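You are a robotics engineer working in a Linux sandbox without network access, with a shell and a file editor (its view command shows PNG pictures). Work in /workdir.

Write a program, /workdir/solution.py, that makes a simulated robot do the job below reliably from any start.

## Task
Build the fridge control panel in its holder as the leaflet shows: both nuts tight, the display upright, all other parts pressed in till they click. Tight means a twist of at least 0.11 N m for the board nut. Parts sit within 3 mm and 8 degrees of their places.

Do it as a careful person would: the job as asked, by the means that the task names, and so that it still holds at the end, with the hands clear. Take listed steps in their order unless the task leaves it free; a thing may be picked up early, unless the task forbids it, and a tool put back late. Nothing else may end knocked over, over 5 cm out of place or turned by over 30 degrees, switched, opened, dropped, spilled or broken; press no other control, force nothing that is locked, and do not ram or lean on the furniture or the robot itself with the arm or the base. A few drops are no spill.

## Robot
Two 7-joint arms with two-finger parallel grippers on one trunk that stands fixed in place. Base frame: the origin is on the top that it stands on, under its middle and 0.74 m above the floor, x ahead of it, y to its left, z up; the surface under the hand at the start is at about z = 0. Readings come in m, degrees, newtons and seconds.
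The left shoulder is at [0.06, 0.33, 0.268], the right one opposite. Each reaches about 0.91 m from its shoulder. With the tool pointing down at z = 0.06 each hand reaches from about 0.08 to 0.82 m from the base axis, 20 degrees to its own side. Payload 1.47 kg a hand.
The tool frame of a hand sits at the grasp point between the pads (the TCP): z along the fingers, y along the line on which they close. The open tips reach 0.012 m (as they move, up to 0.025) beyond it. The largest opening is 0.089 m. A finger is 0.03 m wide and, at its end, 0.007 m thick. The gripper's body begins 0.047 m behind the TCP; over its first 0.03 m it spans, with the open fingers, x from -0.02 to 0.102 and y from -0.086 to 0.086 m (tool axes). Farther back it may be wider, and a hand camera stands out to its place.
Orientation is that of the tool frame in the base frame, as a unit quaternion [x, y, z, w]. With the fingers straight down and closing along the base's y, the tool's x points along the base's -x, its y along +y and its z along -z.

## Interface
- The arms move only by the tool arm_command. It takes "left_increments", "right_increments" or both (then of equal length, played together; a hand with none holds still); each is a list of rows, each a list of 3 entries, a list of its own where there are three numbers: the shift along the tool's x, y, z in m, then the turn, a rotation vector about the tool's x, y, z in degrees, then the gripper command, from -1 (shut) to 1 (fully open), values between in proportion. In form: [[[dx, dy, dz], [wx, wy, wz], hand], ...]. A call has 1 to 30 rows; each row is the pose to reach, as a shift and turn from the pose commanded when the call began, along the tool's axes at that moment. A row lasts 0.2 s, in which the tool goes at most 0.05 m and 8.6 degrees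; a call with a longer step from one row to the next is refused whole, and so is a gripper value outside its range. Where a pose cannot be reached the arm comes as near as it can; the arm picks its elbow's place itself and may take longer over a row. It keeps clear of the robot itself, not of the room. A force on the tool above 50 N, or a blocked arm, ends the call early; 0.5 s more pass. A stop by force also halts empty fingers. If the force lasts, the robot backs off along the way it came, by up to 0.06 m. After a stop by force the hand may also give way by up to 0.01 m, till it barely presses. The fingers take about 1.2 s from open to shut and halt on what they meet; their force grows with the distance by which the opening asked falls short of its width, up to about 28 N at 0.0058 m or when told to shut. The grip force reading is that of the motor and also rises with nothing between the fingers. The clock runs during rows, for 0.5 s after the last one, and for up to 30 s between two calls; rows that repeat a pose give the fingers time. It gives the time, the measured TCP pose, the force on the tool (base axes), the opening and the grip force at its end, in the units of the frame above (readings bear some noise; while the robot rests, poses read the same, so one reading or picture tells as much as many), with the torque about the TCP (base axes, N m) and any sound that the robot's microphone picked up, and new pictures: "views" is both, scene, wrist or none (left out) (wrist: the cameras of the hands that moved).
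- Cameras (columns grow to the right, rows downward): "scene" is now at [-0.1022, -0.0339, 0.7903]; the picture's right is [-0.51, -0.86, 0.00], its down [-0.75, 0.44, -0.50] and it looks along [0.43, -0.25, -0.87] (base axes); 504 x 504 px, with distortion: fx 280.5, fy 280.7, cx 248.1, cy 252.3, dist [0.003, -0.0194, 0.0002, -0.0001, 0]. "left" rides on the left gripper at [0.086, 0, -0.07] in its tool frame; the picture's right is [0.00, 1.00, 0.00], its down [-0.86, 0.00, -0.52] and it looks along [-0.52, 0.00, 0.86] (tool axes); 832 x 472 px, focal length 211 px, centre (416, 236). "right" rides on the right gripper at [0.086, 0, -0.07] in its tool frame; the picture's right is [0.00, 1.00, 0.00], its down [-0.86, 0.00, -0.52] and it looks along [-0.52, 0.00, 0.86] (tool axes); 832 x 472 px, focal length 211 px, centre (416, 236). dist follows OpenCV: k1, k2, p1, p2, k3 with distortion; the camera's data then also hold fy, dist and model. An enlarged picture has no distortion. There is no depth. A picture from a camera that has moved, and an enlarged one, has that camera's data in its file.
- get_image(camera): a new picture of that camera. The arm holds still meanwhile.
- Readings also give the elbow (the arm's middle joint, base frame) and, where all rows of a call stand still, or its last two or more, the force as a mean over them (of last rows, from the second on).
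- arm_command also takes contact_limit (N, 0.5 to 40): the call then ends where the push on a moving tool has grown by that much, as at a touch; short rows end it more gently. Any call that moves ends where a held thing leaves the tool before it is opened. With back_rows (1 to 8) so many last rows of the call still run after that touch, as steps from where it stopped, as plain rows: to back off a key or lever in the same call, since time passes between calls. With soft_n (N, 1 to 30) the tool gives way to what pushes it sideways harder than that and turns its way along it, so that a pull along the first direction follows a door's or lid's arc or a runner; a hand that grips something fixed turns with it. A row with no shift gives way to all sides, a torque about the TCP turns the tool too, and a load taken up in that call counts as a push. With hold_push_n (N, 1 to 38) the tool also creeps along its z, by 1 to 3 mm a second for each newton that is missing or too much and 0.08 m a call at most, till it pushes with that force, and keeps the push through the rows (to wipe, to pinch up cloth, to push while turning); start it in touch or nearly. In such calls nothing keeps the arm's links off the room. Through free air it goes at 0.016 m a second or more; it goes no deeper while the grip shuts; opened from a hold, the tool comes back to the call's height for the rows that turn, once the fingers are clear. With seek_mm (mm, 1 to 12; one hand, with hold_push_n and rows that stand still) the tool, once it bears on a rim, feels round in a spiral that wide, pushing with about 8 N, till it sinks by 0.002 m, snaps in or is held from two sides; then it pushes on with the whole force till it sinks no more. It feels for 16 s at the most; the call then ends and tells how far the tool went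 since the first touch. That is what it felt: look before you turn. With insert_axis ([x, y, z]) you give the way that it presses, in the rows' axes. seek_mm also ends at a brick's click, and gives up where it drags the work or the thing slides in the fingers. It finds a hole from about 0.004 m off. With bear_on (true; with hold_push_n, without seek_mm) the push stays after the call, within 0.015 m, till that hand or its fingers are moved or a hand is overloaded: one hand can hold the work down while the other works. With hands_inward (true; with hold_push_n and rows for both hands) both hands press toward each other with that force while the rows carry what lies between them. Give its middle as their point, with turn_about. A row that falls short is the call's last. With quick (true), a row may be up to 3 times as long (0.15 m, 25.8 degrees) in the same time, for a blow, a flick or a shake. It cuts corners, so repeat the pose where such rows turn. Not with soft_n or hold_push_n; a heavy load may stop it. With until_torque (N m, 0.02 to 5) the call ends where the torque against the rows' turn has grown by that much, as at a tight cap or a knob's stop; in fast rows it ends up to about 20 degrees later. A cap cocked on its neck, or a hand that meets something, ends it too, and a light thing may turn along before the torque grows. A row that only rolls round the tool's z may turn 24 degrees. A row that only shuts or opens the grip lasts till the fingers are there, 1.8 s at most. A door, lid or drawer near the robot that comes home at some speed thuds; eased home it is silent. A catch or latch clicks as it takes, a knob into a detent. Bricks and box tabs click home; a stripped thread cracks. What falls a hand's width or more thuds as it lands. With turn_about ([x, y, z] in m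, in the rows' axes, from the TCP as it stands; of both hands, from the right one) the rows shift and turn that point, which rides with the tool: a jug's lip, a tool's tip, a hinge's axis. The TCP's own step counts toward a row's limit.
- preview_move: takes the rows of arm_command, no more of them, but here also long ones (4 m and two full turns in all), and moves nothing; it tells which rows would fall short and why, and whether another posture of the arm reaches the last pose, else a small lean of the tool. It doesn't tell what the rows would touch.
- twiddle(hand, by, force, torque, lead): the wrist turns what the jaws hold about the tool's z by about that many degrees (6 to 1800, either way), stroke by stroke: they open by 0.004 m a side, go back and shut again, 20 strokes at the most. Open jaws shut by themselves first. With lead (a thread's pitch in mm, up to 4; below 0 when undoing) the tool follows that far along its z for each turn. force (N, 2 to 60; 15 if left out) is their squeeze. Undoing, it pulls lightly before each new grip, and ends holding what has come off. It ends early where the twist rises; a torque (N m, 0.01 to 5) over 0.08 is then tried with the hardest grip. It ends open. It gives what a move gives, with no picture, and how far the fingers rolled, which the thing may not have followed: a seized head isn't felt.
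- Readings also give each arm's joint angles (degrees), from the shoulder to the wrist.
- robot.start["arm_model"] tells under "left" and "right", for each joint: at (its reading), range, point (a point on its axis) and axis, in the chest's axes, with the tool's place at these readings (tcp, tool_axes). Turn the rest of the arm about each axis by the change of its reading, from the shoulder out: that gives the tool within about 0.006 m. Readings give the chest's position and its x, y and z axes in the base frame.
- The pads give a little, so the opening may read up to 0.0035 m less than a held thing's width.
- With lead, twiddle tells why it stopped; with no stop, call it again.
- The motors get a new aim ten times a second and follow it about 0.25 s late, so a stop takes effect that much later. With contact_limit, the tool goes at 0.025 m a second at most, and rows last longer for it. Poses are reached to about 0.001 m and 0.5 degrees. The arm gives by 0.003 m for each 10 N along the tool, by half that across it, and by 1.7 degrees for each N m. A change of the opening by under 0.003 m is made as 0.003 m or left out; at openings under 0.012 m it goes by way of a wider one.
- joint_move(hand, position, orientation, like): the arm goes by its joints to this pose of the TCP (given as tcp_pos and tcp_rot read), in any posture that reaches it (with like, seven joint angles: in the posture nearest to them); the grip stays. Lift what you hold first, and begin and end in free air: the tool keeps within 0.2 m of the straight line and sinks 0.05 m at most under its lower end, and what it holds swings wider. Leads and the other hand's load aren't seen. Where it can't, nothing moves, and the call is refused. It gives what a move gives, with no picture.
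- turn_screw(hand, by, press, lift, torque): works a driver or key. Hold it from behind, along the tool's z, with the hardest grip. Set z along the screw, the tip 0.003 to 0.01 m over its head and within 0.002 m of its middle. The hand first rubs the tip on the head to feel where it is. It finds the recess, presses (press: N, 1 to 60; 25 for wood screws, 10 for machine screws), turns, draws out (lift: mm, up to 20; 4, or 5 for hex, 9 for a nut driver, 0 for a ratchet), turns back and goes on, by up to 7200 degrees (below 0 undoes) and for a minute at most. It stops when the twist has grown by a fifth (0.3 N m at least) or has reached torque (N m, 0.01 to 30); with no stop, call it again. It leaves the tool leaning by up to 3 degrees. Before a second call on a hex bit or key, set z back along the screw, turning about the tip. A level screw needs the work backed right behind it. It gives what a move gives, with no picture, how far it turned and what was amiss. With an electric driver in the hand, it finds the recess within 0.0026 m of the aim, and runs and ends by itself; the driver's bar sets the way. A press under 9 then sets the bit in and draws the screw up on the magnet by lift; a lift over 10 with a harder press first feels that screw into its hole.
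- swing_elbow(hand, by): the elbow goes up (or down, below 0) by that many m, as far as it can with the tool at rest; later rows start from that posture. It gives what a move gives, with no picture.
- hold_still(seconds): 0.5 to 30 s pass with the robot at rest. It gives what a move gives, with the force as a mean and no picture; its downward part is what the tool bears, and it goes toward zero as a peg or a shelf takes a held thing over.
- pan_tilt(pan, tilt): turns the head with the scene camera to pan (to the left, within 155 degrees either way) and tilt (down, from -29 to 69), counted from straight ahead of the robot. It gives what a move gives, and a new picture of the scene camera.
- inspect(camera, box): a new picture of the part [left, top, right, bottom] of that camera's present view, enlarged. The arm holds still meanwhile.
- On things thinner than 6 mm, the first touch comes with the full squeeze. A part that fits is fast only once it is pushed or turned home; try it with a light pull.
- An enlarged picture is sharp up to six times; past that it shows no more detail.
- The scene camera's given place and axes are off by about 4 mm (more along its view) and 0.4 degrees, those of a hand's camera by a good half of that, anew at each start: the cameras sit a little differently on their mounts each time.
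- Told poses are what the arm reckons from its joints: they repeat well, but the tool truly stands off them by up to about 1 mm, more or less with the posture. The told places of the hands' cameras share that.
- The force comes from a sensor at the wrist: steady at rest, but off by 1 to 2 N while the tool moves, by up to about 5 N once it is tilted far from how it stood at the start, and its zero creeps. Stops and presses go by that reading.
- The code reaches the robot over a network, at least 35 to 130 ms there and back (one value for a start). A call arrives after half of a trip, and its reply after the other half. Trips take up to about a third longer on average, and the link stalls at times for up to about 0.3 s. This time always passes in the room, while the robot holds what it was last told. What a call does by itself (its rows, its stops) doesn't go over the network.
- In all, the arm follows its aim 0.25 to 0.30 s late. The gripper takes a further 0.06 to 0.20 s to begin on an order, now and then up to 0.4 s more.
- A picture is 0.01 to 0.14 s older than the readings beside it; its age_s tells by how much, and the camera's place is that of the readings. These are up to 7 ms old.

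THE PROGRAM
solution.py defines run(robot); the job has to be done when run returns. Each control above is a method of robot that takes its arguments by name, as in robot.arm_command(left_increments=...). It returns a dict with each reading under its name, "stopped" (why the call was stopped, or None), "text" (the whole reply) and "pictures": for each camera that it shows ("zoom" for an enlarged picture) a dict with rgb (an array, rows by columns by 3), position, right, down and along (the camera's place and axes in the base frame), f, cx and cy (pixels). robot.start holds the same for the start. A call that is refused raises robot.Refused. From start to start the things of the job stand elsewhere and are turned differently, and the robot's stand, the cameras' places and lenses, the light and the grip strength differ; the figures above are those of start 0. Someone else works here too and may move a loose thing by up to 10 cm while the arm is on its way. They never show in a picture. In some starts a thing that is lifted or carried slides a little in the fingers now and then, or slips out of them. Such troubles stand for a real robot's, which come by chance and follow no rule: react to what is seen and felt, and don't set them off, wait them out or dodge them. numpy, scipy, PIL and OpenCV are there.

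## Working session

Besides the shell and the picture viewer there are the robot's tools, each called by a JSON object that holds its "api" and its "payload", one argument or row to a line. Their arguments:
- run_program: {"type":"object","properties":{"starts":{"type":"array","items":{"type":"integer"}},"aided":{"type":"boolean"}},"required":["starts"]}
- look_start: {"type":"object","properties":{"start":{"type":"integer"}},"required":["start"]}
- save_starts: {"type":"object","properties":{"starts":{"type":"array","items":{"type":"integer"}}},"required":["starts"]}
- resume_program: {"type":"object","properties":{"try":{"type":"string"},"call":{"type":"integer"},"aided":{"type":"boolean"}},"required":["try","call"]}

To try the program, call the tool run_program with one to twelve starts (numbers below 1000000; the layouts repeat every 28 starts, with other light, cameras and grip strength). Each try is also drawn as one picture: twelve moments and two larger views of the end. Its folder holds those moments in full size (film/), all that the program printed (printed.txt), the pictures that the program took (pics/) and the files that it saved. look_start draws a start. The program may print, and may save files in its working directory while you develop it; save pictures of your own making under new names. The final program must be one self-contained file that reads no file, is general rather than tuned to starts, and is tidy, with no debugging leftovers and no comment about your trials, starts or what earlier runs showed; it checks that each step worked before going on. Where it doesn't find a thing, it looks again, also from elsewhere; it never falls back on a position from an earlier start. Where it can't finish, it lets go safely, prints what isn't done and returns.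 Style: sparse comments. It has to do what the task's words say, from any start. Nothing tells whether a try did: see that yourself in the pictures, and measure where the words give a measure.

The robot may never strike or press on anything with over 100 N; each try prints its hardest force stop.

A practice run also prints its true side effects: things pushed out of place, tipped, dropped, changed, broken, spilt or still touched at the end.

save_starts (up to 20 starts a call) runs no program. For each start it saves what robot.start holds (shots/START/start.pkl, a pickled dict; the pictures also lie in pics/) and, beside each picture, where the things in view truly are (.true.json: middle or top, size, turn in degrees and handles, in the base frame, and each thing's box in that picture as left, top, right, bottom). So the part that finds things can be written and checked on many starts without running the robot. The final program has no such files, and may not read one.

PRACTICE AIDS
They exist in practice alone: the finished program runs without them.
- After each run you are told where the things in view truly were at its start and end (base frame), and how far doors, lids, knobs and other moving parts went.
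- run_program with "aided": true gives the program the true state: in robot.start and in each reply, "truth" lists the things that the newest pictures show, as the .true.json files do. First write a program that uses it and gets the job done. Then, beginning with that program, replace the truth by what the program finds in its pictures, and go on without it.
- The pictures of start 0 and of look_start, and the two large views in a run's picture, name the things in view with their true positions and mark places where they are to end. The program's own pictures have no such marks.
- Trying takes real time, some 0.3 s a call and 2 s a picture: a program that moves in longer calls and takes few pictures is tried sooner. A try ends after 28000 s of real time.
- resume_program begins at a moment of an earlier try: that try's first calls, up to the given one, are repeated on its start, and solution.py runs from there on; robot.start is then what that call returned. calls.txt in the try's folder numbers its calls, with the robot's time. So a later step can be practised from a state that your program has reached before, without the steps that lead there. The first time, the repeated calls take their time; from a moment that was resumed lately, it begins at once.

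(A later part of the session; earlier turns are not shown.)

```bash
cd /workdir && cat src/35_pilot* src/40_bench*
```

```text
@dataclass(eq=False)
class Thing:
    """pose is None while its place is not known; grip is the one in use.

    fitted: it is part of the panel. strayed: it has been lost from sight, so it may have tumbled.
    """
    kind: Kind
    pose: Pose = None
    grip: Grip = None
    fitted: bool = False
    strayed: bool = False

    @property
    def width(self):
        return self.grip.width * MM

    @property
    def opening(self):
        return self.width + self.grip.spare * MM

    @property
    def forms(self):
        """The ways in which it may stand; only the display shows whether it is upside down."""
        if self.strayed and self.kind is COVER:
            return [PROPPED_COVER]
        if not self.strayed or self.kind.name not in FORMS:
            return [self.kind]
        upright, lying, inverted = FORMS[self.kind.name]
        return [upright, lying, inverted] if upright is DISPLAY else [inverted if self.kind is inverted else upright, lying]

    def blocks(self):
        boxes = self.kind.boxes or [(0, *self.kind.size)]
        return [Block(self.pose @ Pose((x * MM, 0, size[2] * MM / 2)), np.array(size) * MM / 2) for x, *size in boxes]


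class Pilot:
    """Moves the arms clear of the room, the things on the bench and each other."""

    def __init__(self, robot):
        self.link = Link(robot)
        self.left, self.right = Arm(self.link, 'left'), Arm(self.link, 'right')
        self.random = np.random.default_rng(1)
        self.room, self.things = [], []

    def known(self, skip=()):
        return [thing for thing in self.things if thing.pose and thing not in skip]

    def other(self, arm):
        return self.left if arm is self.right else self.right

    def space(self, arm, skip=(), opening=None, load=None, air=0.0):
        """The arm's free space; with air, it is for travel and keeps above what may lie about unseen."""
        blocks = [block for thing in self.known(skip) for block in thing.blocks()]
        blocks += [Block.between((0.13, -2, 0), (2, 2, 0.022))] * bool(air)
        return Space(arm.chain, self.room, blocks, self.other(arm).balls(), arm.opening if opening is None else opening, load, air)

    def drive(self, arm, space, postures, check):
        """Goes through postures; tells whether the way stayed free."""
        for posture in postures:
            begin = arm.joints
            count = int(space.distance(begin, posture) / 0.6) + 1
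            for k in range(1, count + 1):
                aim = begin + (posture - begin) * k / count
                if not space.passable(arm.joints, aim, min(0, *space.clearance(np.array([arm.joints, aim]))) - 3 * MM):
                    return False
                arm.swing(aim)
                check()
        return True

    def travel(self, arm, space, goals, check=lambda: None):
        """Goes to the first of the postures to which there is a way; returns its index."""
        tried = []
        for index, goal in enumerate(goals):
            if len(tried) < 5 and all(space.distance(goal, before) > 0.3 for before in tried):
                tried.append(goal)
                for _ in range(3):
                    route = space.route(arm.joints, goal, self.random)
                    if route is None:
                        break
                    try:
                        if self.drive(arm, space, route, check):
                            return index
                    except Refusal:
                        break
        raise NoWay(f'there is no free way for the {arm.side} arm')

    def go(self, arm, poses):
        """Takes the empty hand to one of the tool poses."""
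        space = self.space(arm, air=0.008)
        postures = space.postures(poses, arm.joints)[0]
        if not len(postures):
            raise Trouble(f'a place is out of reach of the {arm.side} arm')
        self.travel(arm, space, postures[np.argsort(space.strain(postures) + 0.5 * space.distance(postures, arm.joints))])


# ---------------------------------------------------------------- getting to know the bench

POLE = Block.between((-0.15, -0.04, 0), (0.01, 0.04, 0.9))
LOOKOUTS = [  # x, distance from the wall, z, heading, lean
    (0.28, 0.2, 0.28, 180, 0.35), (0.28, 0.5, 0.28, 180, 0.35), (0.41, 0.5, 0.28, 180, 0), (0.41, 0.2, 0.28, 180, 0),
    (0.42, 0.3, 0.22, 90, 0), (0.42, 0.42, 0.22, -90, 0), (0.27, 0.55, 0.22, 90, 0), (0.27, 0.2, 0.22, 0, 0),
    (0.27, 0.4, 0.22, -90, 0)]
FUSE_IN_REST = Pose((0, 0, 11.8 * MM))


class Bench(Pilot):
    """What stands where."""

    def __init__(self, robot):
        super().__init__(robot)
        self.holder, self.board, self.cover, self.fuse_rest, self.fuse, self.display, self.relay, self.buzzer = self.things = [
            Thing(kind) for kind in (HOLDER, BOARD, COVER, FUSE_REST, FUSE, DISPLAY, RELAY, BUZZER)]
        self.nuts, self.caps = [Thing(NUT), Thing(NUT)], [Thing(kind) for kind in CAPS]
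        self.things[-1:-1] = self.nuts + self.caps
        self.holder.fitted = True
        self.wall = self.leaflet = self.clutter = None
        self.ghosts = []  # what was taken for a thing from afar and was none
        self.active = self.left

    @property
    def area(self):
        return (0.03, self.wall + 0.005), (0.64, self.wall + 0.75)

    def furnish(self):
        """Sets the room's blocks; what has not been seen yet counts as taken."""
        self.room = [Block.between((-1, -2, -1), (2, 2, -0.002)), Block.between((-2, -3, -1), (2, self.wall, 2)), POLE]
        if self.leaflet is None:
            self.room += [Block.between((0.56, -2, 0), (2, 2, 2)), Block.between((0.13, -2, 0), (2, 2, 0.16))]
            return
        beyond = self.area[1][1]
        self.room += [Block.between((-0.215, 0, -0.06), (0.215, 0.31, 0.002), self.leaflet @ LEAFLET_LEAN),
                      Block.between((self.leaflet.p[0] + 0.15, -2, 0), (2, 2, 2)),
                      Block.between((0.15, beyond + 0.02, 0), (2, 2, 0.16)),
                      Block.between((self.leaflet.p[0] - 0.02, beyond - 0.02, 0), (2, 2, 0.3))]

    def prepare(self):
        self.wall = find_wall(self.right.view(self.right.first))
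        if self.wall is None:
            self.wall = find_wall(self.right.enlarge((0, 0), (500, 280)))
        if self.wall is None:
            raise GiveUp('the edge of the bench is not in sight')
        self.furnish()
        for arm in (self.left, self.right):
            arm.tint = bench_tint(arm.view(arm.first), self.wall)
            if not arm.calibrate():
                self.go(arm, [Pose(arm.tool.p + (0, 0.03, 0.02), tool_down(np.pi, (0.4, 0)))])
                if not arm.calibrate():
                    raise GiveUp(f'the {arm.side} camera does not show its fingers')
        self.use(self.right)
        self.survey()

    def park(self, arm):
        ys = (0.33,) if arm is self.left else (self.wall + 0.13, self.wall + 0.18)
        self.go(arm, [Pose((x, y, 0.42), tool_down(np.pi)) for x in (0.33, 0.42) for y in ys])

    def use(self, arm):
        if arm is not self.active:
            self.park(self.active)
            self.active = arm

    def lookouts(self, near=None):
        """Pictures of the bench from above, those from near a point first."""
        self.use(self.right)
        self.right.set_grip(FULL_OPENING)
        poses = [Pose((x, self.wall + y, z), tool_down(np.radians(heading), (lean, 0))) for x, y, z, heading, lean in LOOKOUTS]
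        if near is not None:
            poses[:4] = sorted(poses[:4], key=lambda pose: np.linalg.norm(pose.p[:2] - near[:2]))
        for pose in poses:
            try:
                self.go(self.right, [pose, pose.shifted((0.03, 0, 0.03))])
            except Trouble:
                continue
            yield self.right.enlarge((156, 0), (676, 295)).behind([(Balls(np.vstack([POLE.balls(0.04), self.left.balls()])), Pose())])

    def screened(self, views, margin=4, skip=()):
        """The views without the arms' feet, the leaflet and the things that are known."""
        screens = [(thing.kind.screen(margin), thing.pose) for thing in self.known(skip)]
        screens += [(Shape().solid(circle(0, 0, 140, 12), -1, 20), Pose(arm.chain.shoulder * [1, 1, 0])) for arm in (self.left, self.right)]
        if self.leaflet:
            screens.append((Shape().solid(rectangle(0, 150, 430, 300), 0, 300), self.leaflet))
        return [view.behind(screens) for view in views]

    def detect(self, views, thing, least):
        if thing is self.fuse and self.fuse_rest.pose:
            pose, fit = refine(views, FUSE, self.fuse_rest.pose @ FUSE_IN_REST, 2.5 * MM)
            if fit.score > 0.4:
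                thing.pose = pose
                return
        found, worth = find(self.screened(views, skip=self.things if thing.kind.long else ()), thing.forms, *self.area)
        if worth > least:
            thing.kind, thing.pose = found

    def detect_on_top(self, views, thing, least):
        """Looks for a small thing on the long ones."""
        long = [other for other in self.known() if other.kind.long]
        views = self.screened(views, skip=long)
        for other in [other for other in long if not other.fitted] + [other for other in long if other.fitted][-1:]:
            corners = other.pose(other.kind.corners(0.03))
            level = other.pose.p[2] + other.kind.height + 6 * MM * (other is self.holder)
            found, worth = find(views, thing.forms, corners.min(0), corners.max(0), level)
            if worth > least:
                (thing.kind, thing.pose), least = found, worth

    def survey(self):
        views = []
        for view in self.lookouts():
            views.append(view)
            if len(views) < 4:
                continue
            if not self.holder.pose:
                self.detect(views, self.holder, 0.25)
                if not self.holder.pose:
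                    continue
            self.leaflet = self.leaflet or find_leaflet(views[2:], self.holder.pose)
            for thing in self.things:
                if not thing.pose:
                    self.detect(views, thing, 0.2 if thing.kind.long else 0.28)
            if self.leaflet and all(thing.pose for thing in self.things):
                break
        if not self.leaflet:
            raise GiveUp('the holder or the leaflet is not in sight')
        self.clutter = Clutter(self.screened(views, 8), *self.area)
        self.furnish()

    def search(self, thing, near=None):
        """Looks for a thing that is not where it was."""
        wanted = [self.fuse_rest, thing] if thing is self.fuse else [thing]
        for each in wanted:
            each.pose, each.strayed = None, True
        views = []
        for view in self.lookouts(near):
            views.append(view)
            fresh = [view.behind(self.ghosts) for view in views]
            for each in wanted:
                if not each.pose and len(views) > each.kind.long:
                    self.detect(fresh if each is thing else views, each, 0.4 if len(views) < 4 else 0.2)
            if not thing.pose and not thing.kind.long and len(views) > 3:
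                self.detect_on_top(fresh, thing, 0.35 if len(views) < 7 else 0.2)
            if thing.pose:
                return
        self.ghosts = []
        self.detect(views, thing, 0.12)
        if not thing.pose:
            raise GiveUp(f'the {thing.kind.name} is nowhere to be seen')

    def close_view(self, arm, points, skip):
        """A picture of points, without what other things hide."""
        near = [thing for thing in self.known(skip) if thing.kind.long or np.linalg.norm(thing.pose.p - points[0]) < 0.2]
        return arm.look(points).behind([(thing.kind.shape, thing.pose) for thing in near])

    def free_spots(self, thing, count):
        """Bare places of the bench near a thing, where the right hand works with ease."""
        low, high = self.area
        spots = ground(np.arange(0.12, 0.48, 0.01), np.arange(low[1] + 0.07, high[1] - 0.05, 0.01), 0).reshape(-1, 3)
        blocks = self.room[1:] + [block for other in self.known([thing]) for block in other.blocks()]
        gaps = np.minimum(self.clutter.gap(spots), block_gaps(np.c_[spots + EZ * MM, np.zeros(len(spots))], blocks))
        gaps -= thing.kind.size[0] * MM / 2
        radius, stretch = (np.linalg.norm((spots - arm.chain.shoulder)[:, :2], axis=1) for arm in (self.right, self.active))
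        cost = np.linalg.norm(spots - thing.pose.p, axis=1) + 8 * np.maximum(0.035 - gaps, 0)
        cost += 5 * np.maximum(0.27 - radius, 0) + 5 * np.maximum(stretch - 0.6, 0)
        chosen = []
        for index in np.argsort(cost):
            if len(chosen) < count and gaps[index] > 0.012 and all(np.linalg.norm(spots[index] - spot) > 0.05 for spot in chosen):
                chosen.append(spots[index])
        return chosen
```

```bash
cd /workdir && cat src/50_handling*
```

```text
# ---------------------------------------------------------------- taking things and putting them down

STANCES = [  # lean in degrees and sideways shift in mm; the plainest first
    [(0, 0)], [(25, 0), (-20, 0)], [(0, 11), (0, -11), (45, 0), (-35, 0)], [(53, 0), (61, 0)]]
TIPPING = (0, 58, 0)  # heading, lean and shift
SPARE = 0.013  # by how much the fingers open wider than a thing


def grasp(thing, grip, stance):
    """The tool's pose in the frame of a thing; if it leans, the edge of each pad slopes across the thing."""
    (width, along, tip), (heading, lean) = np.array(grip) * MM, np.radians(stance[:2])
    R, side = tool_down(heading) @ turn(EY * lean), -np.sign(lean)
    slope = np.tan(abs(lean))
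    low = max(min(tip, 3 * MM), tip - min(8 * MM, 0.02 * slope), MM - thing.pose.p[2])
    behind = side * max((tip - low) / slope, 3.3 * MM) if lean else (stance[2] - 0.9 * bool(stance[2])) * MM
    corner = (along + behind * np.cos(heading), 0, low)
    return Pose(corner - R @ ((0.9 + 15.8 * side) * abs(side) * MM, 0, tip_depth(width)), R)


def alike(a, b):
    """Whether two tool poses put the fingers in the same places."""
    return np.linalg.norm(a.p - b.p) < 0.012 and abs(a.R[:, 1] @ b.R[:, 1]) > 0.95 and a.R[:, 2] @ b.R[:, 2] > 0.98


@dataclass
class Way:
    """A way to take a thing: the postures above it and above its target, and the grasp after a turn that keeps its look."""
    first: np.ndarray
    last: np.ndarray
    label: Pose
    grasp: Pose


class Handler(Bench):
    def __init__(self, robot):
        super().__init__(robot)
        self.held = self.hold = self.origin = None
        self.hold_score = 0.0
        self.last_seen, self.failed = {}, []

    @property
    def panel(self):
        return [thing for thing in self.things if thing.fitted]

    def ceiling(self, skip=None):
        """A height that clears all things on the bench."""
        blocks = [block for thing in self.known([skip or self.held]) for block in thing.blocks()]
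        return max((block.pose.p[2] + np.abs(block.pose.R[2]) @ block.half for block in blocks), default=0) + 0.012

    def grip_space(self, thing, foot):
        """The free space of the hand round a thing whose foot is at the given height."""
        skip = [thing, self.fuse_rest] if thing is self.fuse else [thing]
        return self.space(self.active, skip + (self.panel if foot > 0.015 else []), thing.width + SPARE)

    def over(self, thing, tools, foot, near):
        """Postures above tool poses at which the thing's foot is at the given height, their cost and the poses' indices."""
        roll = 0.5 if thing.kind is NUT and foot > 0.02 else 0.0
        return self.grip_space(thing, foot).approaches(tools, max(self.ceiling(thing) - foot, 0.025), near, roll)

    def cramped(self, thing, tools):
        """How little room the open fingers have at tool poses."""
        fingers = hand_balls(thing.width + SPARE)[BODY:]
        balls = np.array([np.c_[tool(fingers[:, :3]), fingers[:, 3]] for tool in tools])
        gaps = block_gaps(balls, [block for other in self.known([thing, self.fuse_rest]) for block in other.blocks()])
        gaps = np.minimum(gaps, np.maximum(self.clutter.gap(balls) - balls[..., 3], balls[..., 2] - 0.016))
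        return np.clip(1 - gaps.min(1) / 0.008, 0, 1.5) ** 2

    def ways(self, thing, stances, targets):
        """Ways in which the active arm can take a thing and bring it to one of the targets, the best first."""
        arm, kind = self.active, thing.kind
        grasps = [grasp(thing, thing.grip, stance) for stance in stances]
        labels = [Pose(R=turn(EZ * yaw)) for yaw in np.linspace(0, 2 * np.pi, kind.turns or 24, endpoint=False)]
        picks = [thing.pose @ label @ each for each in grasps for label in labels]
        first, cost, i = self.over(thing, picks, thing.pose.p[2], arm.joints)
        if not len(first) or not targets:
            return []
        last, end_cost, j = self.over(thing, [target @ each for each in grasps for target in targets], targets[0].p[2],
                                      first[cost.argmin()])
        space = self.space(arm)
        cost = cost + self.cramped(thing, picks)[i] + 0.2 * space.distance(first, arm.joints)
        cost[np.array([any(alike(pick, tool) for tool in self.failed) for pick in picks])[i]] = np.inf
        cost = cost[:, None] + end_cost + 0.8 * space.distance(first[:, None], last)
        cost[(i // len(labels))[:, None] != j // len(targets)] = np.inf
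        return [Way(first[a], last[cost[a].argmin()], labels[i[a] % len(labels)], grasps[i[a] // len(labels)])
                for a in np.argsort(cost.min(1, initial=np.inf)) if np.isfinite(cost[a]).any()]

    def stages(self, thing):
        """Poses in which a thing may be put down for a new grip."""
        if thing.kind.long or thing is self.fuse and self.origin:
            return [self.origin]
        spots, yaws = (10, 12) if thing.kind.tipping else (3, 6)
        return [Pose.flat(*spot, yaw) for spot in self.free_spots(thing, spots) for yaw in np.arange(yaws) * 2 * np.pi / yaws]

    def handy_stages(self, thing):
        """The stages, for a fallen thing only those from which it can be tipped."""
        stages = self.stages(thing)
        if not thing.kind.tipping:
            return stages
        tools = [stage @ grasp(thing, thing.kind.tipping, TIPPING) for stage in stages]
        _, cost, index = self.over(thing, tools, 0, self.active.joints)
        return [stages[i] for i in list(dict.fromkeys(index[np.argsort(cost)]))[:10]]

    def lose(self, thing):
        if thing.strayed and not thing.kind.long:
            self.ghosts.append((thing.kind.screen(2), thing.pose))
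        self.last_seen[thing], thing.pose = thing.pose.p, None
        raise Trouble(f'the {thing.kind.name} is not where it was seen')

    def sight(self, thing):
        """Measures a loose thing from above."""
        kind, before = thing.kind, thing.pose
        view = self.close_view(self.active, before(kind.corners(0.02)), [thing, self.fuse_rest])
        guesses = [before] + ([] if kind.long else lies(kind, before)[1:])
        _, pose, fit = best_fit([view], [(kind, guess) for guess in guesses], 5 * MM)
        if fit.score < 0.52:
            self.lose(thing)
        turned = wrap(pose.yaw - before.yaw, 2 * np.pi / max(kind.turns, 1))
        thing.pose = Pose(pose.p, turn(EZ * (before.yaw + turned - pose.yaw)) @ pose.R)
        if kind is BOARD and pose.tilt < 0.14:
            thing.pose = Pose(pose.p, pose.R @ turn(EX * -np.arcsin(pose.R[2, 1])))
        if np.linalg.norm(pose.p - before.p) > 0.012 or abs(turned) > 0.3:
            raise Trouble(f'the {kind.name} has moved')

    def holding(self):
        return self.held is not None and -4.5 * MM < self.active.opening - self.held.width < 3 * MM

    def check_hold(self):
        self.held.pose = self.active.tool @ self.hold
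        if not self.holding():
            raise Trouble(f'the {self.held.kind.name} is not in the fingers')

    def take(self, thing, way):
        """Picks up the thing that the hand is above."""
        arm, kind = self.active, thing.kind
        self.sight(thing)
        goal = thing.pose @ way.label @ way.grasp
        if self.grip_space(thing, thing.pose.p[2]).hand_clearance(goal.p[None], goal.R[None]) < -MM:
            raise Trouble(f'the {kind.name} needs another grip')
        self.failed.append(goal)
        back = retreat(goal.p, goal.R)
        arm.settle(goal.shifted(back * 0.018))
        if arm.sink(0.018, 0.003, 5, back) > 1.5 * MM:
            raise Trouble(f'the fingers do not get round the {kind.name}')
        arm.set_grip(0)
        self.held, self.hold, self.hold_score, self.origin = thing, way.grasp.inv(), 0.0, thing.pose @ way.label
        if not self.holding():
            self.release()
            self.lose(thing)
        self.failed.pop()
        arm.shift(back * max(self.ceiling() - thing.pose.p[2], 0.025), 0.01)
        self.check_hold()

    def bring(self, targets, near):
        """Carries the held thing to above one of the targets, and returns that one."""
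        arm, thing = self.active, self.held
        if not targets:
            raise Trouble(f'there is no room for the {thing.kind.name}')
        postures, cost, index = self.over(thing, [target @ self.hold.inv() for target in targets], targets[0].p[2], near)
        half = np.array(thing.kind.size[:2]) * MM / 2 + 3 * MM
        load = Block.between((*-half, 0), (*half, max(thing.kind.height, 0.02)), self.hold).balls(0.01)
        space = self.space(arm, [thing], load=load, air=0.004)
        order = np.argsort(cost + space.distance(postures, near))
        return targets[index[order[self.travel(arm, space, postures[order], self.check_hold)]]]

    def release(self, spare=SPARE):
        arm = self.active
        arm.set_grip(self.held.width + spare)
        self.held = None

    def rise(self):
        arm = self.active
        lowest = self.held.pose.p[2] if self.held else arm.tool.p[2] - 0.032
        if lowest < self.ceiling() - 2 * MM:
            arm.shift(retreat(arm.tool.p, arm.tool.R) * (self.ceiling() - lowest), 0.01)

    def set_down(self, target):
        arm, thing = self.active, self.held
        arm.settle((target @ self.hold.inv()).shifted(EZ * 0.01))
        arm.sink(0.026, 0.0015, 3)
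        self.check_hold()
        self.release()
        self.rise()

    def put_down(self, near):
        thing = self.held
        target = self.bring(self.handy_stages(thing), near)
        self.set_down(target)
        thing.pose = target

    def approach(self, thing, targets, before):
        """Takes a hand to above a thing; returns the way to take it, and whether that suits the targets."""
        kind = thing.kind
        options = [(self.right, kind.tipping, [TIPPING])] if kind.tipping and thing.pose.p[2] < 0.015 else []
        options += [(arm, grip, [(heading, *stance) for heading in (0, 180) for stance in stances])
                    for arm in (self.right, self.left) for stances in STANCES[kind is FUSE:] for grip in kind.grips]
        for index, (arm, thing.grip, stances) in enumerate(options):
            direct = thing.grip is kind.tipping if kind.tipping else index == 0 or kind.long or kind is FUSE
            self.use(arm)
            ways = self.ways(thing, stances, targets if direct else self.handy_stages(thing))
            if not ways:
                continue
            try:
                before(ways[0])
                arm.set_grip(thing.width + SPARE)
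                return ways[self.travel(arm, self.space(arm, air=0.005), [way.first for way in ways])], direct
            except NoWay:
                continue
        self.failed.clear()
        raise Trouble(f'the {kind.name} is out of reach')

    def fetch(self, thing, targets, before=lambda way: None):
        """Takes a thing in a grip that suits its targets, if need be by way of a free spot, and brings it above one."""
        for _ in range(2):
            way, direct = self.approach(thing, targets, before)
            self.take(thing, way)
            if direct:
                return self.bring(targets, way.last)
            self.put_down(way.last)
        raise Trouble(f'the {thing.kind.name} is hard to get at')

    def tip_over(self, thing):
        """Gives a fallen thing a quarter turn: from upside down onto its side, or from there upright."""
        forms, turned = FORMS[thing.kind.name], quarter_turns(thing.kind, 1)
        target = self.fetch(thing, [(stage @ turned).shifted(EZ * 0.012) for stage in self.stages(thing)])
        self.set_down(target)
        stand = target @ turned.inv()
        thing.kind = forms[forms.index(thing.kind) - 1]
        thing.pose = Pose.flat(*stand.p[:2], 0, stand.yaw + np.pi / 2 * (thing.kind is forms[0]))

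    def examine(self, thing):
        """Looks straight down on a thing to see on which side it lies."""
        self.use(self.right)
        arm, before = self.right, thing.pose
        arm.set_grip(0.045)
        under_camera = Pose(-EX * arm.eye.p[0])
        with contextlib.suppress(Trouble):
            self.go(arm, [Pose(before.p + EZ * height, tool_down(yaw)) @ under_camera
                          for height in (0.1, 0.15) for yaw in np.arange(8) * np.pi / 4])
        view = self.close_view(arm, before(thing.kind.corners(0.04)), [thing, self.fuse_rest, *self.panel[:2]])
        found, worth = find([view], thing.forms, before.p - 0.045, before.p + 0.045, before.p[2])
        if worth < 0.2:
            self.lose(thing)
        thing.kind, thing.pose = found
        if thing.kind.tipping and abs(wrap(thing.pose.yaw - before.yaw)) > np.pi / 2:
            thing.pose = thing.pose @ HALF_TURN

    def stand_up(self, thing, upside_down):
        """Sets a thing upright; upside_down tells that it may be so, though it does not look it."""
        if upside_down and thing.kind.name in FORMS:
            thing.kind = FORMS[thing.kind.name][2]
        for _ in range(5):
            self.examine(thing)
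            if not thing.kind.tipping:
                return
            self.tip_over(thing)
        raise Trouble(f'the {thing.kind.name} does not stay upright')

    def recover(self):
        """Leaves the hand empty and above the things."""
        arm, thing = self.active, self.held
        if thing:
            thing.pose = arm.tool @ self.hold
        if self.holding():
            self.rise()
            self.put_down(arm.joints)
            return
        if thing:
            self.last_seen[thing], thing.pose = thing.pose.p, None
            self.release()
        self.rise()
```

```bash
cd /workdir && cat src/60_job*
```

```text
# ---------------------------------------------------------------- the job

NUT_WIDTH, NUT_OPENING = 0.02, 0.0255
PITCH = 0.8 * MM
SWEEP = 36  # degrees; a wider stroke would take the fingers into the parts on the board
TWIST = 0.18  # N m


@dataclass
class Seat:
    """Where a part belongs on its base, in mm: the place along it and the height of the part's foot when home.

    proud: how much higher it stands when merely put in. rim: how much higher it stands if it has missed.
    pin: the shape of a pin that it goes onto, and the height of that shape.
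    """
    base: Thing
    along: float
    height: float
    proud: float
    rim: float
    pin: tuple = None

    @property
    def pose(self):
        return self.base.pose @ Pose((self.along * MM, 0, self.height * MM))


class Builder(Handler):
    def __init__(self, robot):
        super().__init__(robot)
        self.seats = {self.board: Seat(self.holder, 0, 26, 0, 9),
                      self.nuts[0]: Seat(self.board, STUDS[1], 2.5, 5.5, 10, (STUD, 2)),
                      self.nuts[1]: Seat(self.board, STUDS[0], 2.5, 5.5, 10, (STUD, 2)),
                      self.fuse: Seat(self.board, -98, 9, 4, 8),
                      self.buzzer: Seat(self.board, -32, 3, 2, 5),
                      self.relay: Seat(self.board, -62, 3, 2, 5),
                      self.display: Seat(self.board, 12, 3, 2, 5),
                      self.cover: Seat(self.holder, 0, 18, 1, 5.3),
                      **{cap: Seat(self.cover, along, 28, 1, 6, (STEM, 34)) for cap, along in zip(self.caps, KEYS)}}

    def heard(self, sound):
        return sum(sound in each for each in self.link.sounds)

    def measure_plate(self, way):
        """A long part hides its seat, so the empty hand looks at that first, from where it will be with the part."""
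        arm, plate = self.active, self.holder.pose
        arm.set_grip(FULL_OPENING)
        self.travel(arm, self.space(arm, air=0.005), [way.last])
        arm.settle(arm.tool.shifted(plate.R[:, 0] * 0.035 * np.sign(plate.R[:, 0] @ arm.tool.R[:, 0]) + EZ * 0.015))
        shape = NUT_PAIR if self.board.fitted else PLATE
        view = self.close_view(arm, plate(HOLDER.corners()), self.panel)
        pose, fit = fit_pose([view], shape, plate, LEVEL, (0.003, 0.003, 0.001, 0.01),
                             [(4 * MM, 0.7 * MM)] * 2 + [(0, 1), (0.015, 0.005)])
        if fit.score < 0.35:
            raise Trouble('the back plate is not in sight')
        self.holder.pose = Pose.flat(*pose.p[:2], 0, pose.yaw)

    def measure_hold(self, view):
        """Finds the held thing in a view and returns its pose."""
        kind, pose = self.held.kind, view.tool @ self.hold
        if kind.long:
            pose, fit = fit_pose([view], kind.shape, pose, FREE, (0.004, 0.001, 0.001, 0.01, 0.03, 0.01),
                                 [(8 * MM, MM), (0, 1), (0, 1), (0, 1), (0.06, 0.008), (0, 1)], Pose.flat(*pose.p, pose.yaw),
                                 reach=np.array([2, 1.2, 0.7, 0.5]) * MM)
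        else:
            pose, fit = fit_pose([view], kind.shape, pose, FLAT, (0.003, 0.0005, 0.01 if kind.turns else 1e-6),
                                 [(5 * MM, 0.5 * MM), (0, 1), (0, 1)], Pose.flat(*pose.p, pose.yaw))
        if fit.score < 0.35:
            raise Trouble(f'the {kind.name} has slid in the fingers')
        hold = view.tool.inv() @ pose
        if fit.score > self.hold_score - 0.1 or np.linalg.norm(hold.p - self.hold.p) > 1.5 * MM:
            self.hold, self.hold_score = hold, fit.score
        return view.tool @ self.hold

    def aim(self, seat, pin):
        """Looks at the held part and its seat; returns the tool pose that brings it home, and the pin's offset."""
        thing, base = self.held, seat.base
        self.check_hold()
        points = np.vstack([seat.pose(thing.kind.corners(0.025)), thing.pose(thing.kind.corners(0.005))])
        view = self.close_view(self.active, points, [thing, base, self.holder])
        view = view.behind([(thing.kind.shape, self.measure_hold(view))])
        if not thing.kind.long:
            pose, fit = fit_pose([view], base.kind.shape, base.pose, FLAT, (0.003, 0.003, 0.005), [(3 * MM, 0.6 * MM)] * 2 + [(0, 1)])
            if fit.score < 0.35:
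                raise Trouble(f'the place of the {thing.kind.name} is not in sight')
            base.pose = pose
        if seat.pin and pin is None:
            expected = base.pose @ Pose((seat.along * MM, 0, seat.pin[1] * MM))
            pose, fit = fit_pose([view], seat.pin[0], expected, (0, 1), (0.001, 0.001), [(1.6 * MM, 0.4 * MM)] * 2,
                                 reach=(0.7 * MM, 0.5 * MM))
            pin = (pose.p - expected.p) * (fit.score > 0.5)
        pin = np.zeros(3) if pin is None else pin
        return seat.pose.shifted(pin) @ self.hold.inv(), pin

    def lower(self, seat):
        """Puts the held part into its seat, where it is left in the grip."""
        arm, thing = self.active, self.held
        hover = (max(seat.rim, 13 * thing.kind.long) + 4) * MM
        goal, pin = self.aim(seat, None)
        for shift in ((0, 0), (0, 0), (1, 0), (-1, 0), (0, 1), (0, -1)):
            arm.settle(goal.shifted(EZ * hover))
            goal, pin = self.aim(seat, pin)
            arm.settle(goal.shifted(EZ * hover + seat.pose.R @ (*shift, 0) * MM))
            above = arm.sink(hover + MM, 0.001, 3) - MM
            self.check_hold()
            if above < (seat.proud + seat.rim) / 2 * MM:
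                return
            arm.shift(EZ * (hover - above), 0.004)
        raise Misfit(f'the {thing.kind.name} does not go into its place')

    def push(self, forces):
        """Pushes harder and harder; tells whether something clicked home."""
        arm, before = self.active, self.heard('snap')
        start = arm.tool.p
        for force in forces:
            arm.rest(6, hold_push_n=force)
            if self.heard('snap') > before:
                break
            if np.linalg.norm((arm.tool.p - start)[:2]) > 5 * MM:
                break
        arm.shift(EZ * (force * 0.3 - 0.5) * MM)
        return self.heard('snap') > before

    def touch(self, thing, seat):
        """Puts the shut fingers on a part in its seat; returns by how much it stands above its home."""
        arm = self.active
        self.rise()
        arm.set_grip(0)
        top = seat.pose((-0.03 * thing.kind.long, 0, thing.kind.height + tip_depth(0)))
        headings = seat.pose.yaw + np.array([0, np.pi]) + np.pi / 2 * (thing is self.fuse)
        tools = [Pose(top, tool_down(heading)) for heading in headings]
        space = self.space(arm, self.panel + [thing])
        postures, cost, index = space.approaches(tools, self.ceiling() - top[2] + 0.032, arm.joints)
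        order = np.argsort(cost + space.distance(postures, arm.joints))
        tool = tools[index[order[self.travel(arm, self.space(arm), postures[order])]]]
        hover = (seat.rim + 3) * MM
        arm.settle(tool.shifted(EZ * hover))
        return arm.sink(hover + 2 * MM, 0.001, 2) - 2 * MM

    def stroke(self, end, pace, torque):
        """Takes a new grip of a nut and turns it up to a tool pose; tells whether the twist rose by torque before that."""
        arm, down = self.active, EZ * MM
        back, forth = (np.r_[np.arange(step, SWEEP, step), SWEEP, SWEEP] for step in (18, pace))
        arm.command([(0 * EZ, 0 * EZ, NUT_OPENING), *((-down, -EZ * angle, NUT_OPENING) for angle in back), (-down, -EZ * SWEEP, 0)])
        if arm.opening < NUT_WIDTH - 4.5 * MM:
            raise Trouble('the nut has come off its stud')
        stopped = arm.command([(down, EZ * angle, 0) for angle in forth], until_torque=torque)['stopped']
        if stopped:
            arm.set_grip(NUT_OPENING)
            arm.settle(end)
        return bool(stopped)

    def tighten(self, end, free):
        """Turns a nut, briskly for the first free degrees, till it has borne the twist twice; tells whether it has."""
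        stops = 0
        for turned in range(0, free + 1200, SWEEP):
            pace, torque = (2, TWIST) if stops else (18 if turned < free else 6, 0.1)
            stops = stops + 1 if self.stroke(end, pace, torque) else 0
            if stops == 3:
                break
        self.active.set_grip(NUT_OPENING)
        return stops == 3

    def screw(self, nut, seat):
        """Runs a nut that sits on its stud down and tightens it."""
        arm = self.active
        arm.move(arm.tool @ Pose(R=turn(EZ * np.radians(SWEEP / 2))))
        end = arm.tool.shifted(EZ * (seat.pose.p[2] + 4.5 * MM + tip_depth(NUT_WIDTH) - arm.tool.p[2]))
        self.release(NUT_OPENING - NUT_WIDTH)
        above = seat.proud * MM
        for _ in range(3):
            arm.settle(end)
            tight = self.tighten(end, int(max(above - 1.4 * MM, 0) / PITCH * 360))
            above = self.touch(nut, seat)
            if tight and above < 1.8 * MM:
                return
            if not tight and above > (seat.proud - 1) * MM:
                nut.pose = seat.pose.shifted(EZ * above)
                raise Misfit('the nut does not take the thread')
            self.rise()
            arm.set_grip(NUT_OPENING)
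            arm.settle(end.shifted(EZ * 0.02))
        raise GiveUp('a nut does not get tight')

    def press(self, thing, seat):
        """Presses a part home with the finger tips."""
        above = self.touch(thing, seat)
        if above > (seat.proud + seat.rim + 2) / 2 * MM:
            thing.pose = seat.pose.shifted(EZ * min(above, seat.rim * MM))
            raise Trouble(f'the {thing.kind.name} sits askew')
        if not self.push((12, 20, 28, 37)):
            thing.pose = seat.pose.shifted(EZ * seat.proud * MM)
            raise Misfit(f'the {thing.kind.name} does not click')

    def confirm(self, thing, seat):
        """Checks in a picture that a part is in its seat."""
        self.rise()
        kind = thing.kind
        view = self.close_view(self.active, seat.pose(kind.corners(0.02)), [thing, seat.base, self.holder])
        pose, fit = refine([view], kind, seat.pose, 3 * MM)
        if fit.score < 0.35 or np.linalg.norm(pose.p - seat.pose.p) > 4.5 * MM or pose.tilt > 0.03:
            thing.pose = pose
            raise Trouble(f'the {kind.name} does not sit in its place')
        thing.pose = Pose.flat(*pose.p[:2], seat.pose.p[2], pose.yaw)

    def fit(self, thing):
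        seat, kind = self.seats[thing], thing.kind
        self.fetch(thing, [seat.pose], self.measure_plate if kind.long else lambda way: None)
        self.lower(seat)
        if kind is NUT:
            self.screw(thing, seat)
        elif kind is BOARD:
            self.release()
        else:
            clicked = kind is not FUSE and self.push((9, 16))
            self.release(0.008)
            if not clicked:
                self.press(thing, seat)
        thing.pose = seat.pose
        self.confirm(thing, seat)
        thing.fitted = True

    def install(self, thing):
        """Fits a part, and starts again from wherever it is if that goes wrong."""
        upside_down, self.ghosts = False, []
        for _ in range(14):
            try:
                self.recover()
                if not thing.pose:
                    self.search(thing, self.last_seen.get(thing))
                if thing.strayed and not thing.kind.long:
                    self.stand_up(thing, upside_down)
                return self.fit(thing)
            except Trouble as trouble:
                print(f'Trying again: {trouble}.')
                upside_down = isinstance(trouble, Misfit)
        raise GiveUp(f'the {thing.kind.name} could not be fitted')

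    def build(self):
        self.prepare()
        for thing in self.seats:
            self.install(thing)

    def withdraw(self):
        """Lets go safely and takes the hand clear."""
        arm = self.active
        try:
            self.recover()
            self.park(arm)
        except Trouble:
            if self.holding():
                arm.sink(max(self.held.pose.p[2], 0) + 0.005, 0.003, 2)
                self.release()
                arm.shift(EZ * 0.05)


def run(robot):
    builder = Builder(robot)
    try:
        builder.build()
        print('The panel is built.')
    except (GiveUp, Trouble) as reason:
        left = ', '.join(thing.kind.name for thing in builder.seats if not thing.fitted)
        print(f'Stopped, because {reason}. Not fitted: {left}.')
    builder.withdraw()
```

```bash
cd /workdir && cat src/25_space* src/30_arm*
```

```text
@dataclass
class Block:
    """A box to keep clear of."""
    pose: Pose
    half: np.ndarray

    @staticmethod
    def between(low, high, frame=Pose()):
        return Block(frame @ Pose(np.add(low, high) / 2), np.subtract(high, low) / 2)

    def balls(self, radius):
        counts = np.ceil(self.half / radius).astype(int)
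        axes = [np.linspace(-1, 1, n + (n > 1)) * max(h - radius, 0) for h, n in zip(self.half, counts)]
        centres = self.pose(list(itertools.product(*axes)))
        return np.c_[centres, np.full(len(centres), radius)]


def block_gaps(balls, blocks):
    """For each ball, its gap to the nearest block."""
    flat = balls.reshape(-1, 4)
    low, high = flat[:, :3].min(0), flat[:, :3].max(0)
    gaps = np.full(len(flat), 0.2)
    for block in blocks:
        extent = np.abs(block.pose.R) @ block.half + 0.12
        if (block.pose.p + extent > low).all() and (block.pose.p - extent < high).all():
            beyond = np.abs((flat[:, :3] - block.pose.p) @ block.pose.R) - block.half
            outside = np.maximum(beyond, 0)
            distance = np.sqrt(np.einsum('ij,ij->i', outside, outside))
            inside = distance == 0
            distance[inside] = beyond[inside].max(1)
            gaps = np.minimum(gaps, distance - flat[:, 3])
    return gaps.reshape(balls.shape[:-1])


def ball_gaps(a, b):
    products = a[..., :3] @ np.swapaxes(b[..., :3], -1, -2)
    squares = (a[..., :3] ** 2).sum(-1)[..., None] + (b[..., :3] ** 2).sum(-1)[..., None, :] - 2 * products
    return (np.sqrt(np.maximum(squares, 0)) - a[..., 3:] - b[..., None, :, 3]).min((-1, -2))


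class Space:
    """The free space of one arm with a given hand opening and load."""
    WEIGHTS = np.array([1, 1, 0.8, 0.8, 0.5, 0.5, 0.2])

    def __init__(self, chain, room, things, other, opening, load=None, air=0.0):
        self.chain, self.room, self.things, self.other, self.air = chain, room, things, other, air
        self.hand = hand_balls(opening) if load is None else np.vstack([hand_balls(opening), load])
        self.margin = np.where(np.arange(len(self.hand)) < BODY, 0.006, 0.0025)

    def hand_at(self, position, rotation):
        centres = np.einsum('kij,nj->kni', rotation, self.hand[:, :3]) + position[:, None]
        return np.concatenate([centres, np.broadcast_to(self.hand[:, 3:], (*centres.shape[:2], 1))], 2)

    def hand_clearance(self, position, rotation):
        hand = self.hand_at(position, rotation)
        return (block_gaps(hand, self.room + self.things) - self.margin).min(1) - self.air

    def arm_clearance(self, q):
        arm, hand, link = self.chain.balls(q), self.hand_at(*self.chain.tcp(q)), self.chain.link
        body = hand[:, :BODY]
        return np.min([block_gaps(arm[:, link >= 2], self.room).min(1) - 0.014 - 0.008 * np.minimum(q[:, 2] ** 2, 3),
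                       ball_gaps(np.concatenate([arm, body], 1), self.other) - 0.022,
                       ball_gaps(hand, self.other) - 0.004 - self.air,
                       ball_gaps(hand, arm[:, link <= 3]) - 0.004 - self.air,
                       ball_gaps(body, arm[:, link <= 3]) - 0.022,
                       ball_gaps(hand, FEET) - 0.004,
                       ball_gaps(body, FEET) - 0.02,
                       ball_gaps(arm[:, link >= 5], arm[:, link <= 2]) - 0.022,
                       ball_gaps(arm[:, link == 4], arm[:, link <= 1]) - 0.008,
                       ball_gaps(body, arm[:, link == 4]) - 0.008], 0)

    def clearance(self, q):
        return np.minimum(self.arm_clearance(q), self.hand_clearance(*self.chain.tcp(q)))

    def strain(self, q):
        """How awkward postures are: near things, near joint limits, or with the elbow far out."""
        slack = np.minimum(q - self.chain.limits[0], self.chain.limits[1] - q)
        return ((np.maximum(0.03 - self.arm_clearance(q), 0) / 0.02) ** 2
                + (np.maximum(0.3 - slack, 0) ** 2).sum(1) * 6 + 0.1 * np.sin(q[:, 4]) ** 2 + 0.08 * q[:, 2] ** 2)

    def eased(self, q, position, rotation, steps=(0.12,)):
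        """Postures for the tool poses near q, with the elbow swung to where it has more room."""
        q, miss, free = self.chain.reach(q, position, rotation)
        for step in steps:
            tries = np.clip(q + np.array([0, step, -step])[:, None, None] * free, *self.chain.limits).reshape(-1, 7)
            tries, miss, free = self.chain.reach(tries, np.tile(position, (3, 1)), np.tile(rotation, (3, 1, 1)), 2)
            best = (self.strain(tries) + 2000 * miss).reshape(3, -1).argmin(0) * len(q) + np.arange(len(q))
            q, miss, free = tries[best], miss[best], free[best]
        return q, miss < 0.3 * MM

    def postures(self, poses, near):
        """Sound postures for the tool poses, and the index of the pose that each one reaches."""
        chain, none = self.chain, (np.zeros((0, 7)), np.zeros(0, int))
        position, rotation = np.array([pose.p for pose in poses]), np.array([pose.R for pose in poses])
        index = np.flatnonzero(self.hand_clearance(position, rotation) > 0) if poses else []
        if not len(index):
            return none
        seeds = [(out, lean, -out, 2.3, roll, pitch, 0)
                 for out, lean in ((0, 0), (-1, 0.4), (1, 0.4), (-1, -0.5), (1, -0.5))
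                 for roll, pitch in ((0, 0.7), (2.6, -0.5), (-2.6, -0.5))]
        q, index = np.tile(np.vstack([seeds, near]), (len(index), 1)), np.repeat(index, len(seeds) + 1)
        position, rotation = position[index], rotation[index]
        offset = position - chain.shoulder
        q[:, 0] += np.arctan2(offset[:, 1], offset[:, 0]) * chain.axes[0, 2]
        q[len(seeds)::len(seeds) + 1] = near
        for rounds in (0, 3, 3):
            q = chain.reach(q, position, rotation, rounds)[0]
            left = chain.tcp(q)[1].transpose(0, 2, 1) @ rotation
            roll = np.arctan2(left[:, 1, 0] - left[:, 0, 1], left[:, 0, 0] + left[:, 1, 1])
            q[:, 6] = np.clip(wrap(q[:, 6] + roll * np.sign(chain.axes[6] @ chain.tool.R[:, 2])), *chain.limits[:, 6])
        q, miss, _ = chain.reach(q, position, rotation, 6)
        near_enough = miss < 0.01
        if not near_enough.any():
            return none
        q, reached = self.eased(q[near_enough], position[near_enough], rotation[near_enough], (0.3, 0.3, 0.15))
        sound = reached & (self.clearance(q) > 0)
        return q[sound], index[near_enough][sound]

    def can_roll(self, q, angle):
        """Whether the wrist can roll both ways by an angle."""
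        free = np.abs(q[:, 6]) + angle < self.chain.limits[1, 6]
        for share in (-1, -0.6, 0.6, 1):
            free &= self.clearance(q + np.eye(7)[6] * angle * share) > 0
        return free

    def approaches(self, poses, height, near, roll=0.0):
        """Postures from which the hand can sink by height onto tool poses, their strain, and the poses' indices."""
        q, index = self.postures(poses, near)
        if not len(q):
            return q, np.zeros(0), index
        strain, sound = self.strain(q), self.can_roll(q, roll)
        position, rotation = self.chain.tcp(q)
        for share in (1 / 3, 2 / 3, 1):
            before = q
            q, miss, _ = self.chain.reach(q, position + retreat(position, rotation) * height * share, rotation)
            sound &= (miss < 0.3 * MM) & (self.clearance(q) > 0) & (np.abs(q - before)[:, :3].max(1) < 2.5 * height)
        return q[sound], np.maximum(strain, self.strain(q))[sound], index[sound]

    def distance(self, a, b):
        return np.linalg.norm((a - b) * self.WEIGHTS, axis=-1)

    def passable(self, a, b, least=0.0):
        count = int(self.distance(a, b) / 0.025) + 2
        q = a + np.linspace(0, 1, count + 1)[1:, None] * (b - a)
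        return all(self.clearance(part).min() >= least for part in (q[::-6], q))

    def waypoints(self, start, goal):
        """Postures with the hand on and above the straight line between two postures."""
        share, rise = (v.reshape(-1, 1) for v in np.meshgrid(np.linspace(0, 1, 5), (0, 0.02, 0.06, 0.14)))
        ends = self.chain.tcp(np.array([start, goal]))[0]
        q = start + share * (goal - start)
        q, reached = self.eased(q, ends[0] + share * (ends[1] - ends[0]) + rise * EZ, self.chain.tcp(q)[1], (0.2, 0.1))
        return q[reached & (self.clearance(q) > 0)]

    def route(self, start, goal, generator):
        """Postures from start to goal with free straight joint moves between them, or None."""
        least = min(0.0, self.clearance(np.array([start, goal])).min() - 0.5 * MM)
        if self.passable(start, goal, least):
            return [goal]
        nodes = np.vstack([start, goal, self.waypoints(start, goal)])
        blocked, free = {(0, 1)}, set()
        for scatter in (0, 0.1, 0.2, 0.35, 0.5, 0.8):
            share = np.clip(generator.uniform(-0.2, 1.2, (200, 1)), 0, 1)
            fresh = start + share * (goal - start) + generator.normal(0, scatter, (200, 7))
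            fresh = np.clip(fresh, *self.chain.limits)
            nodes = np.vstack([nodes, fresh[self.clearance(fresh) > 0.008][:60 if scatter else 0]])
            lengths = self.distance(nodes[:, None], nodes) + 0.15
            for _ in range(40):
                for i, j in blocked:
                    lengths[i, j] = lengths[j, i] = 0
                before = dijkstra(lengths ** 1.3, indices=1, return_predecessors=True)[1]
                if before[0] < 0:
                    break
                path = [0]
                while path[-1] != 1:
                    path.append(before[path[-1]])
                for edge in zip(path, path[1:]):
                    if edge not in free and not self.passable(*nodes[list(edge)], least if min(edge) < 2 else 0.0):
                        blocked.add(edge)
                        break
                    free.add(edge)
                else:
                    return list(nodes[path[1:]])
        return None


# ---------------------------------------------------------------- driving an arm

FULL_OPENING = 0.0887
MOUNT_SPREAD = np.array([3, 3, 6, 5, 5, 5]) * MM


def straight(start, end, step=0.04, angle=0.12):
    """Evenly spaced poses after start, up to end."""
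    change = start.step_to(end)
    count = int(max(np.linalg.norm(change[:3]) / step, np.linalg.norm(change[3:]) / angle)) + 1
    return [start.nudged(change * k / count) for k in range(1, count + 1)]


class Link:
    """The robot and its newest readings."""

    def __init__(self, robot):
        self.robot, self.readings, self.sounds = robot, dict(robot.start), []

    def call(self, name, **arguments):
        try:
            reply = getattr(self.robot, name)(**arguments)
        except self.robot.Refused as refusal:
            raise Refusal(f'{name} was refused: {refusal}') from None
        self.readings.update(reply)
        if reply.get('heard'):
            self.sounds.append(str(reply['heard']))
        return reply


class Arm:
    def __init__(self, link, side):
        self.link, self.side = link, side
        self.chain = Chain(link.robot.start, side)
        self.grip = self.opening
        self.first = link.robot.start['pictures'][side]
        self.eye = self.tool.inv() @ camera_pose(self.first)
        self.mount, self.tint = np.zeros(6), np.ones(3)

    def reading(self, name):
        return np.array(self.link.readings[f'{self.side}_{name}'])

    @property
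    def tool(self):
        return Pose(self.reading('tcp_pos'), Rotation.from_quat(self.reading('tcp_rot')).as_matrix())

    @property
    def joints(self):
        return np.radians(self.reading('joint angles'))

    @property
    def opening(self):
        return float(self.reading('opening'))

    def view(self, picture):
        tool = camera_pose(picture) @ self.eye.inv()
        screens = [(hand_screen(self.opening), tool), (Balls(self.chain.balls(self.joints[None])[0]), Pose())]
        return View(picture, self.mount, self.tint, tool, screens)

    def enlarge(self, low, high):
        """A new picture that holds a box of the whole view."""
        size = np.array(self.first['rgb'].shape[1::-1])
        low, high = np.clip([low, high], 0, size)
        half = size / 2 * max(((high - low) / size).max(), 1 / 6)
        middle = np.clip((low + high) / 2, half, size - half)
        box = np.rint(np.r_[middle - half, middle + half]).astype(int).tolist()
        return self.view(self.link.call('inspect', camera=self.side, box=box)['pictures']['zoom'])

    def look(self, points):
        pixels = View(self.first).project(points, self.tool @ self.eye @ Pose().nudged(self.mount))
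        return self.enlarge(pixels.min(0), pixels.max(0))

    def calibrate(self):
        """Finds how the camera sits on its mount from the sight of the fingers; tells whether it did."""
        sights = []
        for opening in (0.02, 0.05, FULL_OPENING):
            self.set_grip(opening)
            view = self.look(self.tool([(x, y, z) for x, z in ((-0.016, 0.03), (0.016, -0.015)) for y in (-0.06, 0.06)]))
            view.screens = []
            sights.append((view, finger_shape(self.opening), lambda x, view: (view.tool, view.mounted(x))))
        search = [(5 * MM, MM), (5 * MM, MM), (12 * MM, 2 * MM)] + [(0, 1)] * 3
        fit = fit_edges(sights, np.zeros(6), MOUNT_SPREAD, search, np.array([1.2, 0.8, 0.5, 0.4, 0.3]) * MM)
        if fit.score > 0.4:
            self.mount = fit.x
        return fit.score > 0.4

    def balls(self):
        hand = hand_balls(self.opening)
        return np.vstack([self.chain.balls(self.joints[None])[0], np.c_[self.tool(hand[:, :3]), hand[:, 3]]])

    def command(self, rows, **options):
        """rows: a shift, a turn in degrees and an opening, in the tool's axes."""
        rows = [[np.array(shift, float).tolist(), np.array(degrees, float).tolist(),
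                 float(np.clip(2 * opening / FULL_OPENING - 1, -1, 1))] for shift, degrees, opening in rows]
        return self.link.call('arm_command', **{f'{self.side}_increments': rows}, **options)

    def play(self, poses, **options):
        """Runs through tool poses, which count from the measured pose."""
        steps = [self.tool.inv() @ pose for pose in poses]
        return self.command([(step.p, np.degrees(turn_vector(step.R)), self.grip) for step in steps], **options)

    def move(self, pose, step=0.02, **options):
        distance = np.linalg.norm(pose.p - self.tool.p)
        return self.play(straight(self.tool, pose, max(step, distance / 29)), **options)

    def settle(self, pose):
        """Goes to a pose as closely as the motors' steps allow."""
        for _ in range(4):
            self.move(pose)
            miss = np.abs(self.tool.step_to(pose))
            if miss[:2].max() < 0.6 * MM and miss[2] < MM and miss[3:].max() < 0.0055:
                return
        if miss[:3].max() > 2 * MM:
            raise Trouble(f'the {self.side} hand does not get to its place')

    def shift(self, by, step=0.02, **options):
        return self.move(self.tool.shifted(by), step, **options)

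    def sink(self, depth, step=0.002, limit=4, back=EZ):
        """Goes down by depth or till it touches twice at one height; returns how far it stopped short."""
        goal, before = self.tool.p[2] - depth, np.inf
        for _ in range(5):
            stopped = self.shift(back * (goal - self.tool.p[2]), step, contact_limit=limit)['stopped']
            if not stopped or before - self.tool.p[2] < MM or self.tool.p[2] - goal < MM:
                break
            before = self.tool.p[2]
        return self.tool.p[2] - goal

    def rest(self, rows=2, **options):
        return self.play([self.tool] * rows, **options)

        self.grip = opening
        self.rest(3)

    def swing(self, posture):
        """Goes to a posture by the joints."""
        position, rotation = (v[0] for v in self.chain.tcp(posture[None]))
        reply = self.link.call('joint_move', hand=self.side, position=position.tolist(),
                               orientation=Rotation.from_matrix(rotation).as_quat().tolist(),
                               like=np.degrees(posture).tolist())
        if reply['stopped']:
            raise Trouble(f'the {self.side} arm was stopped on its way')
```

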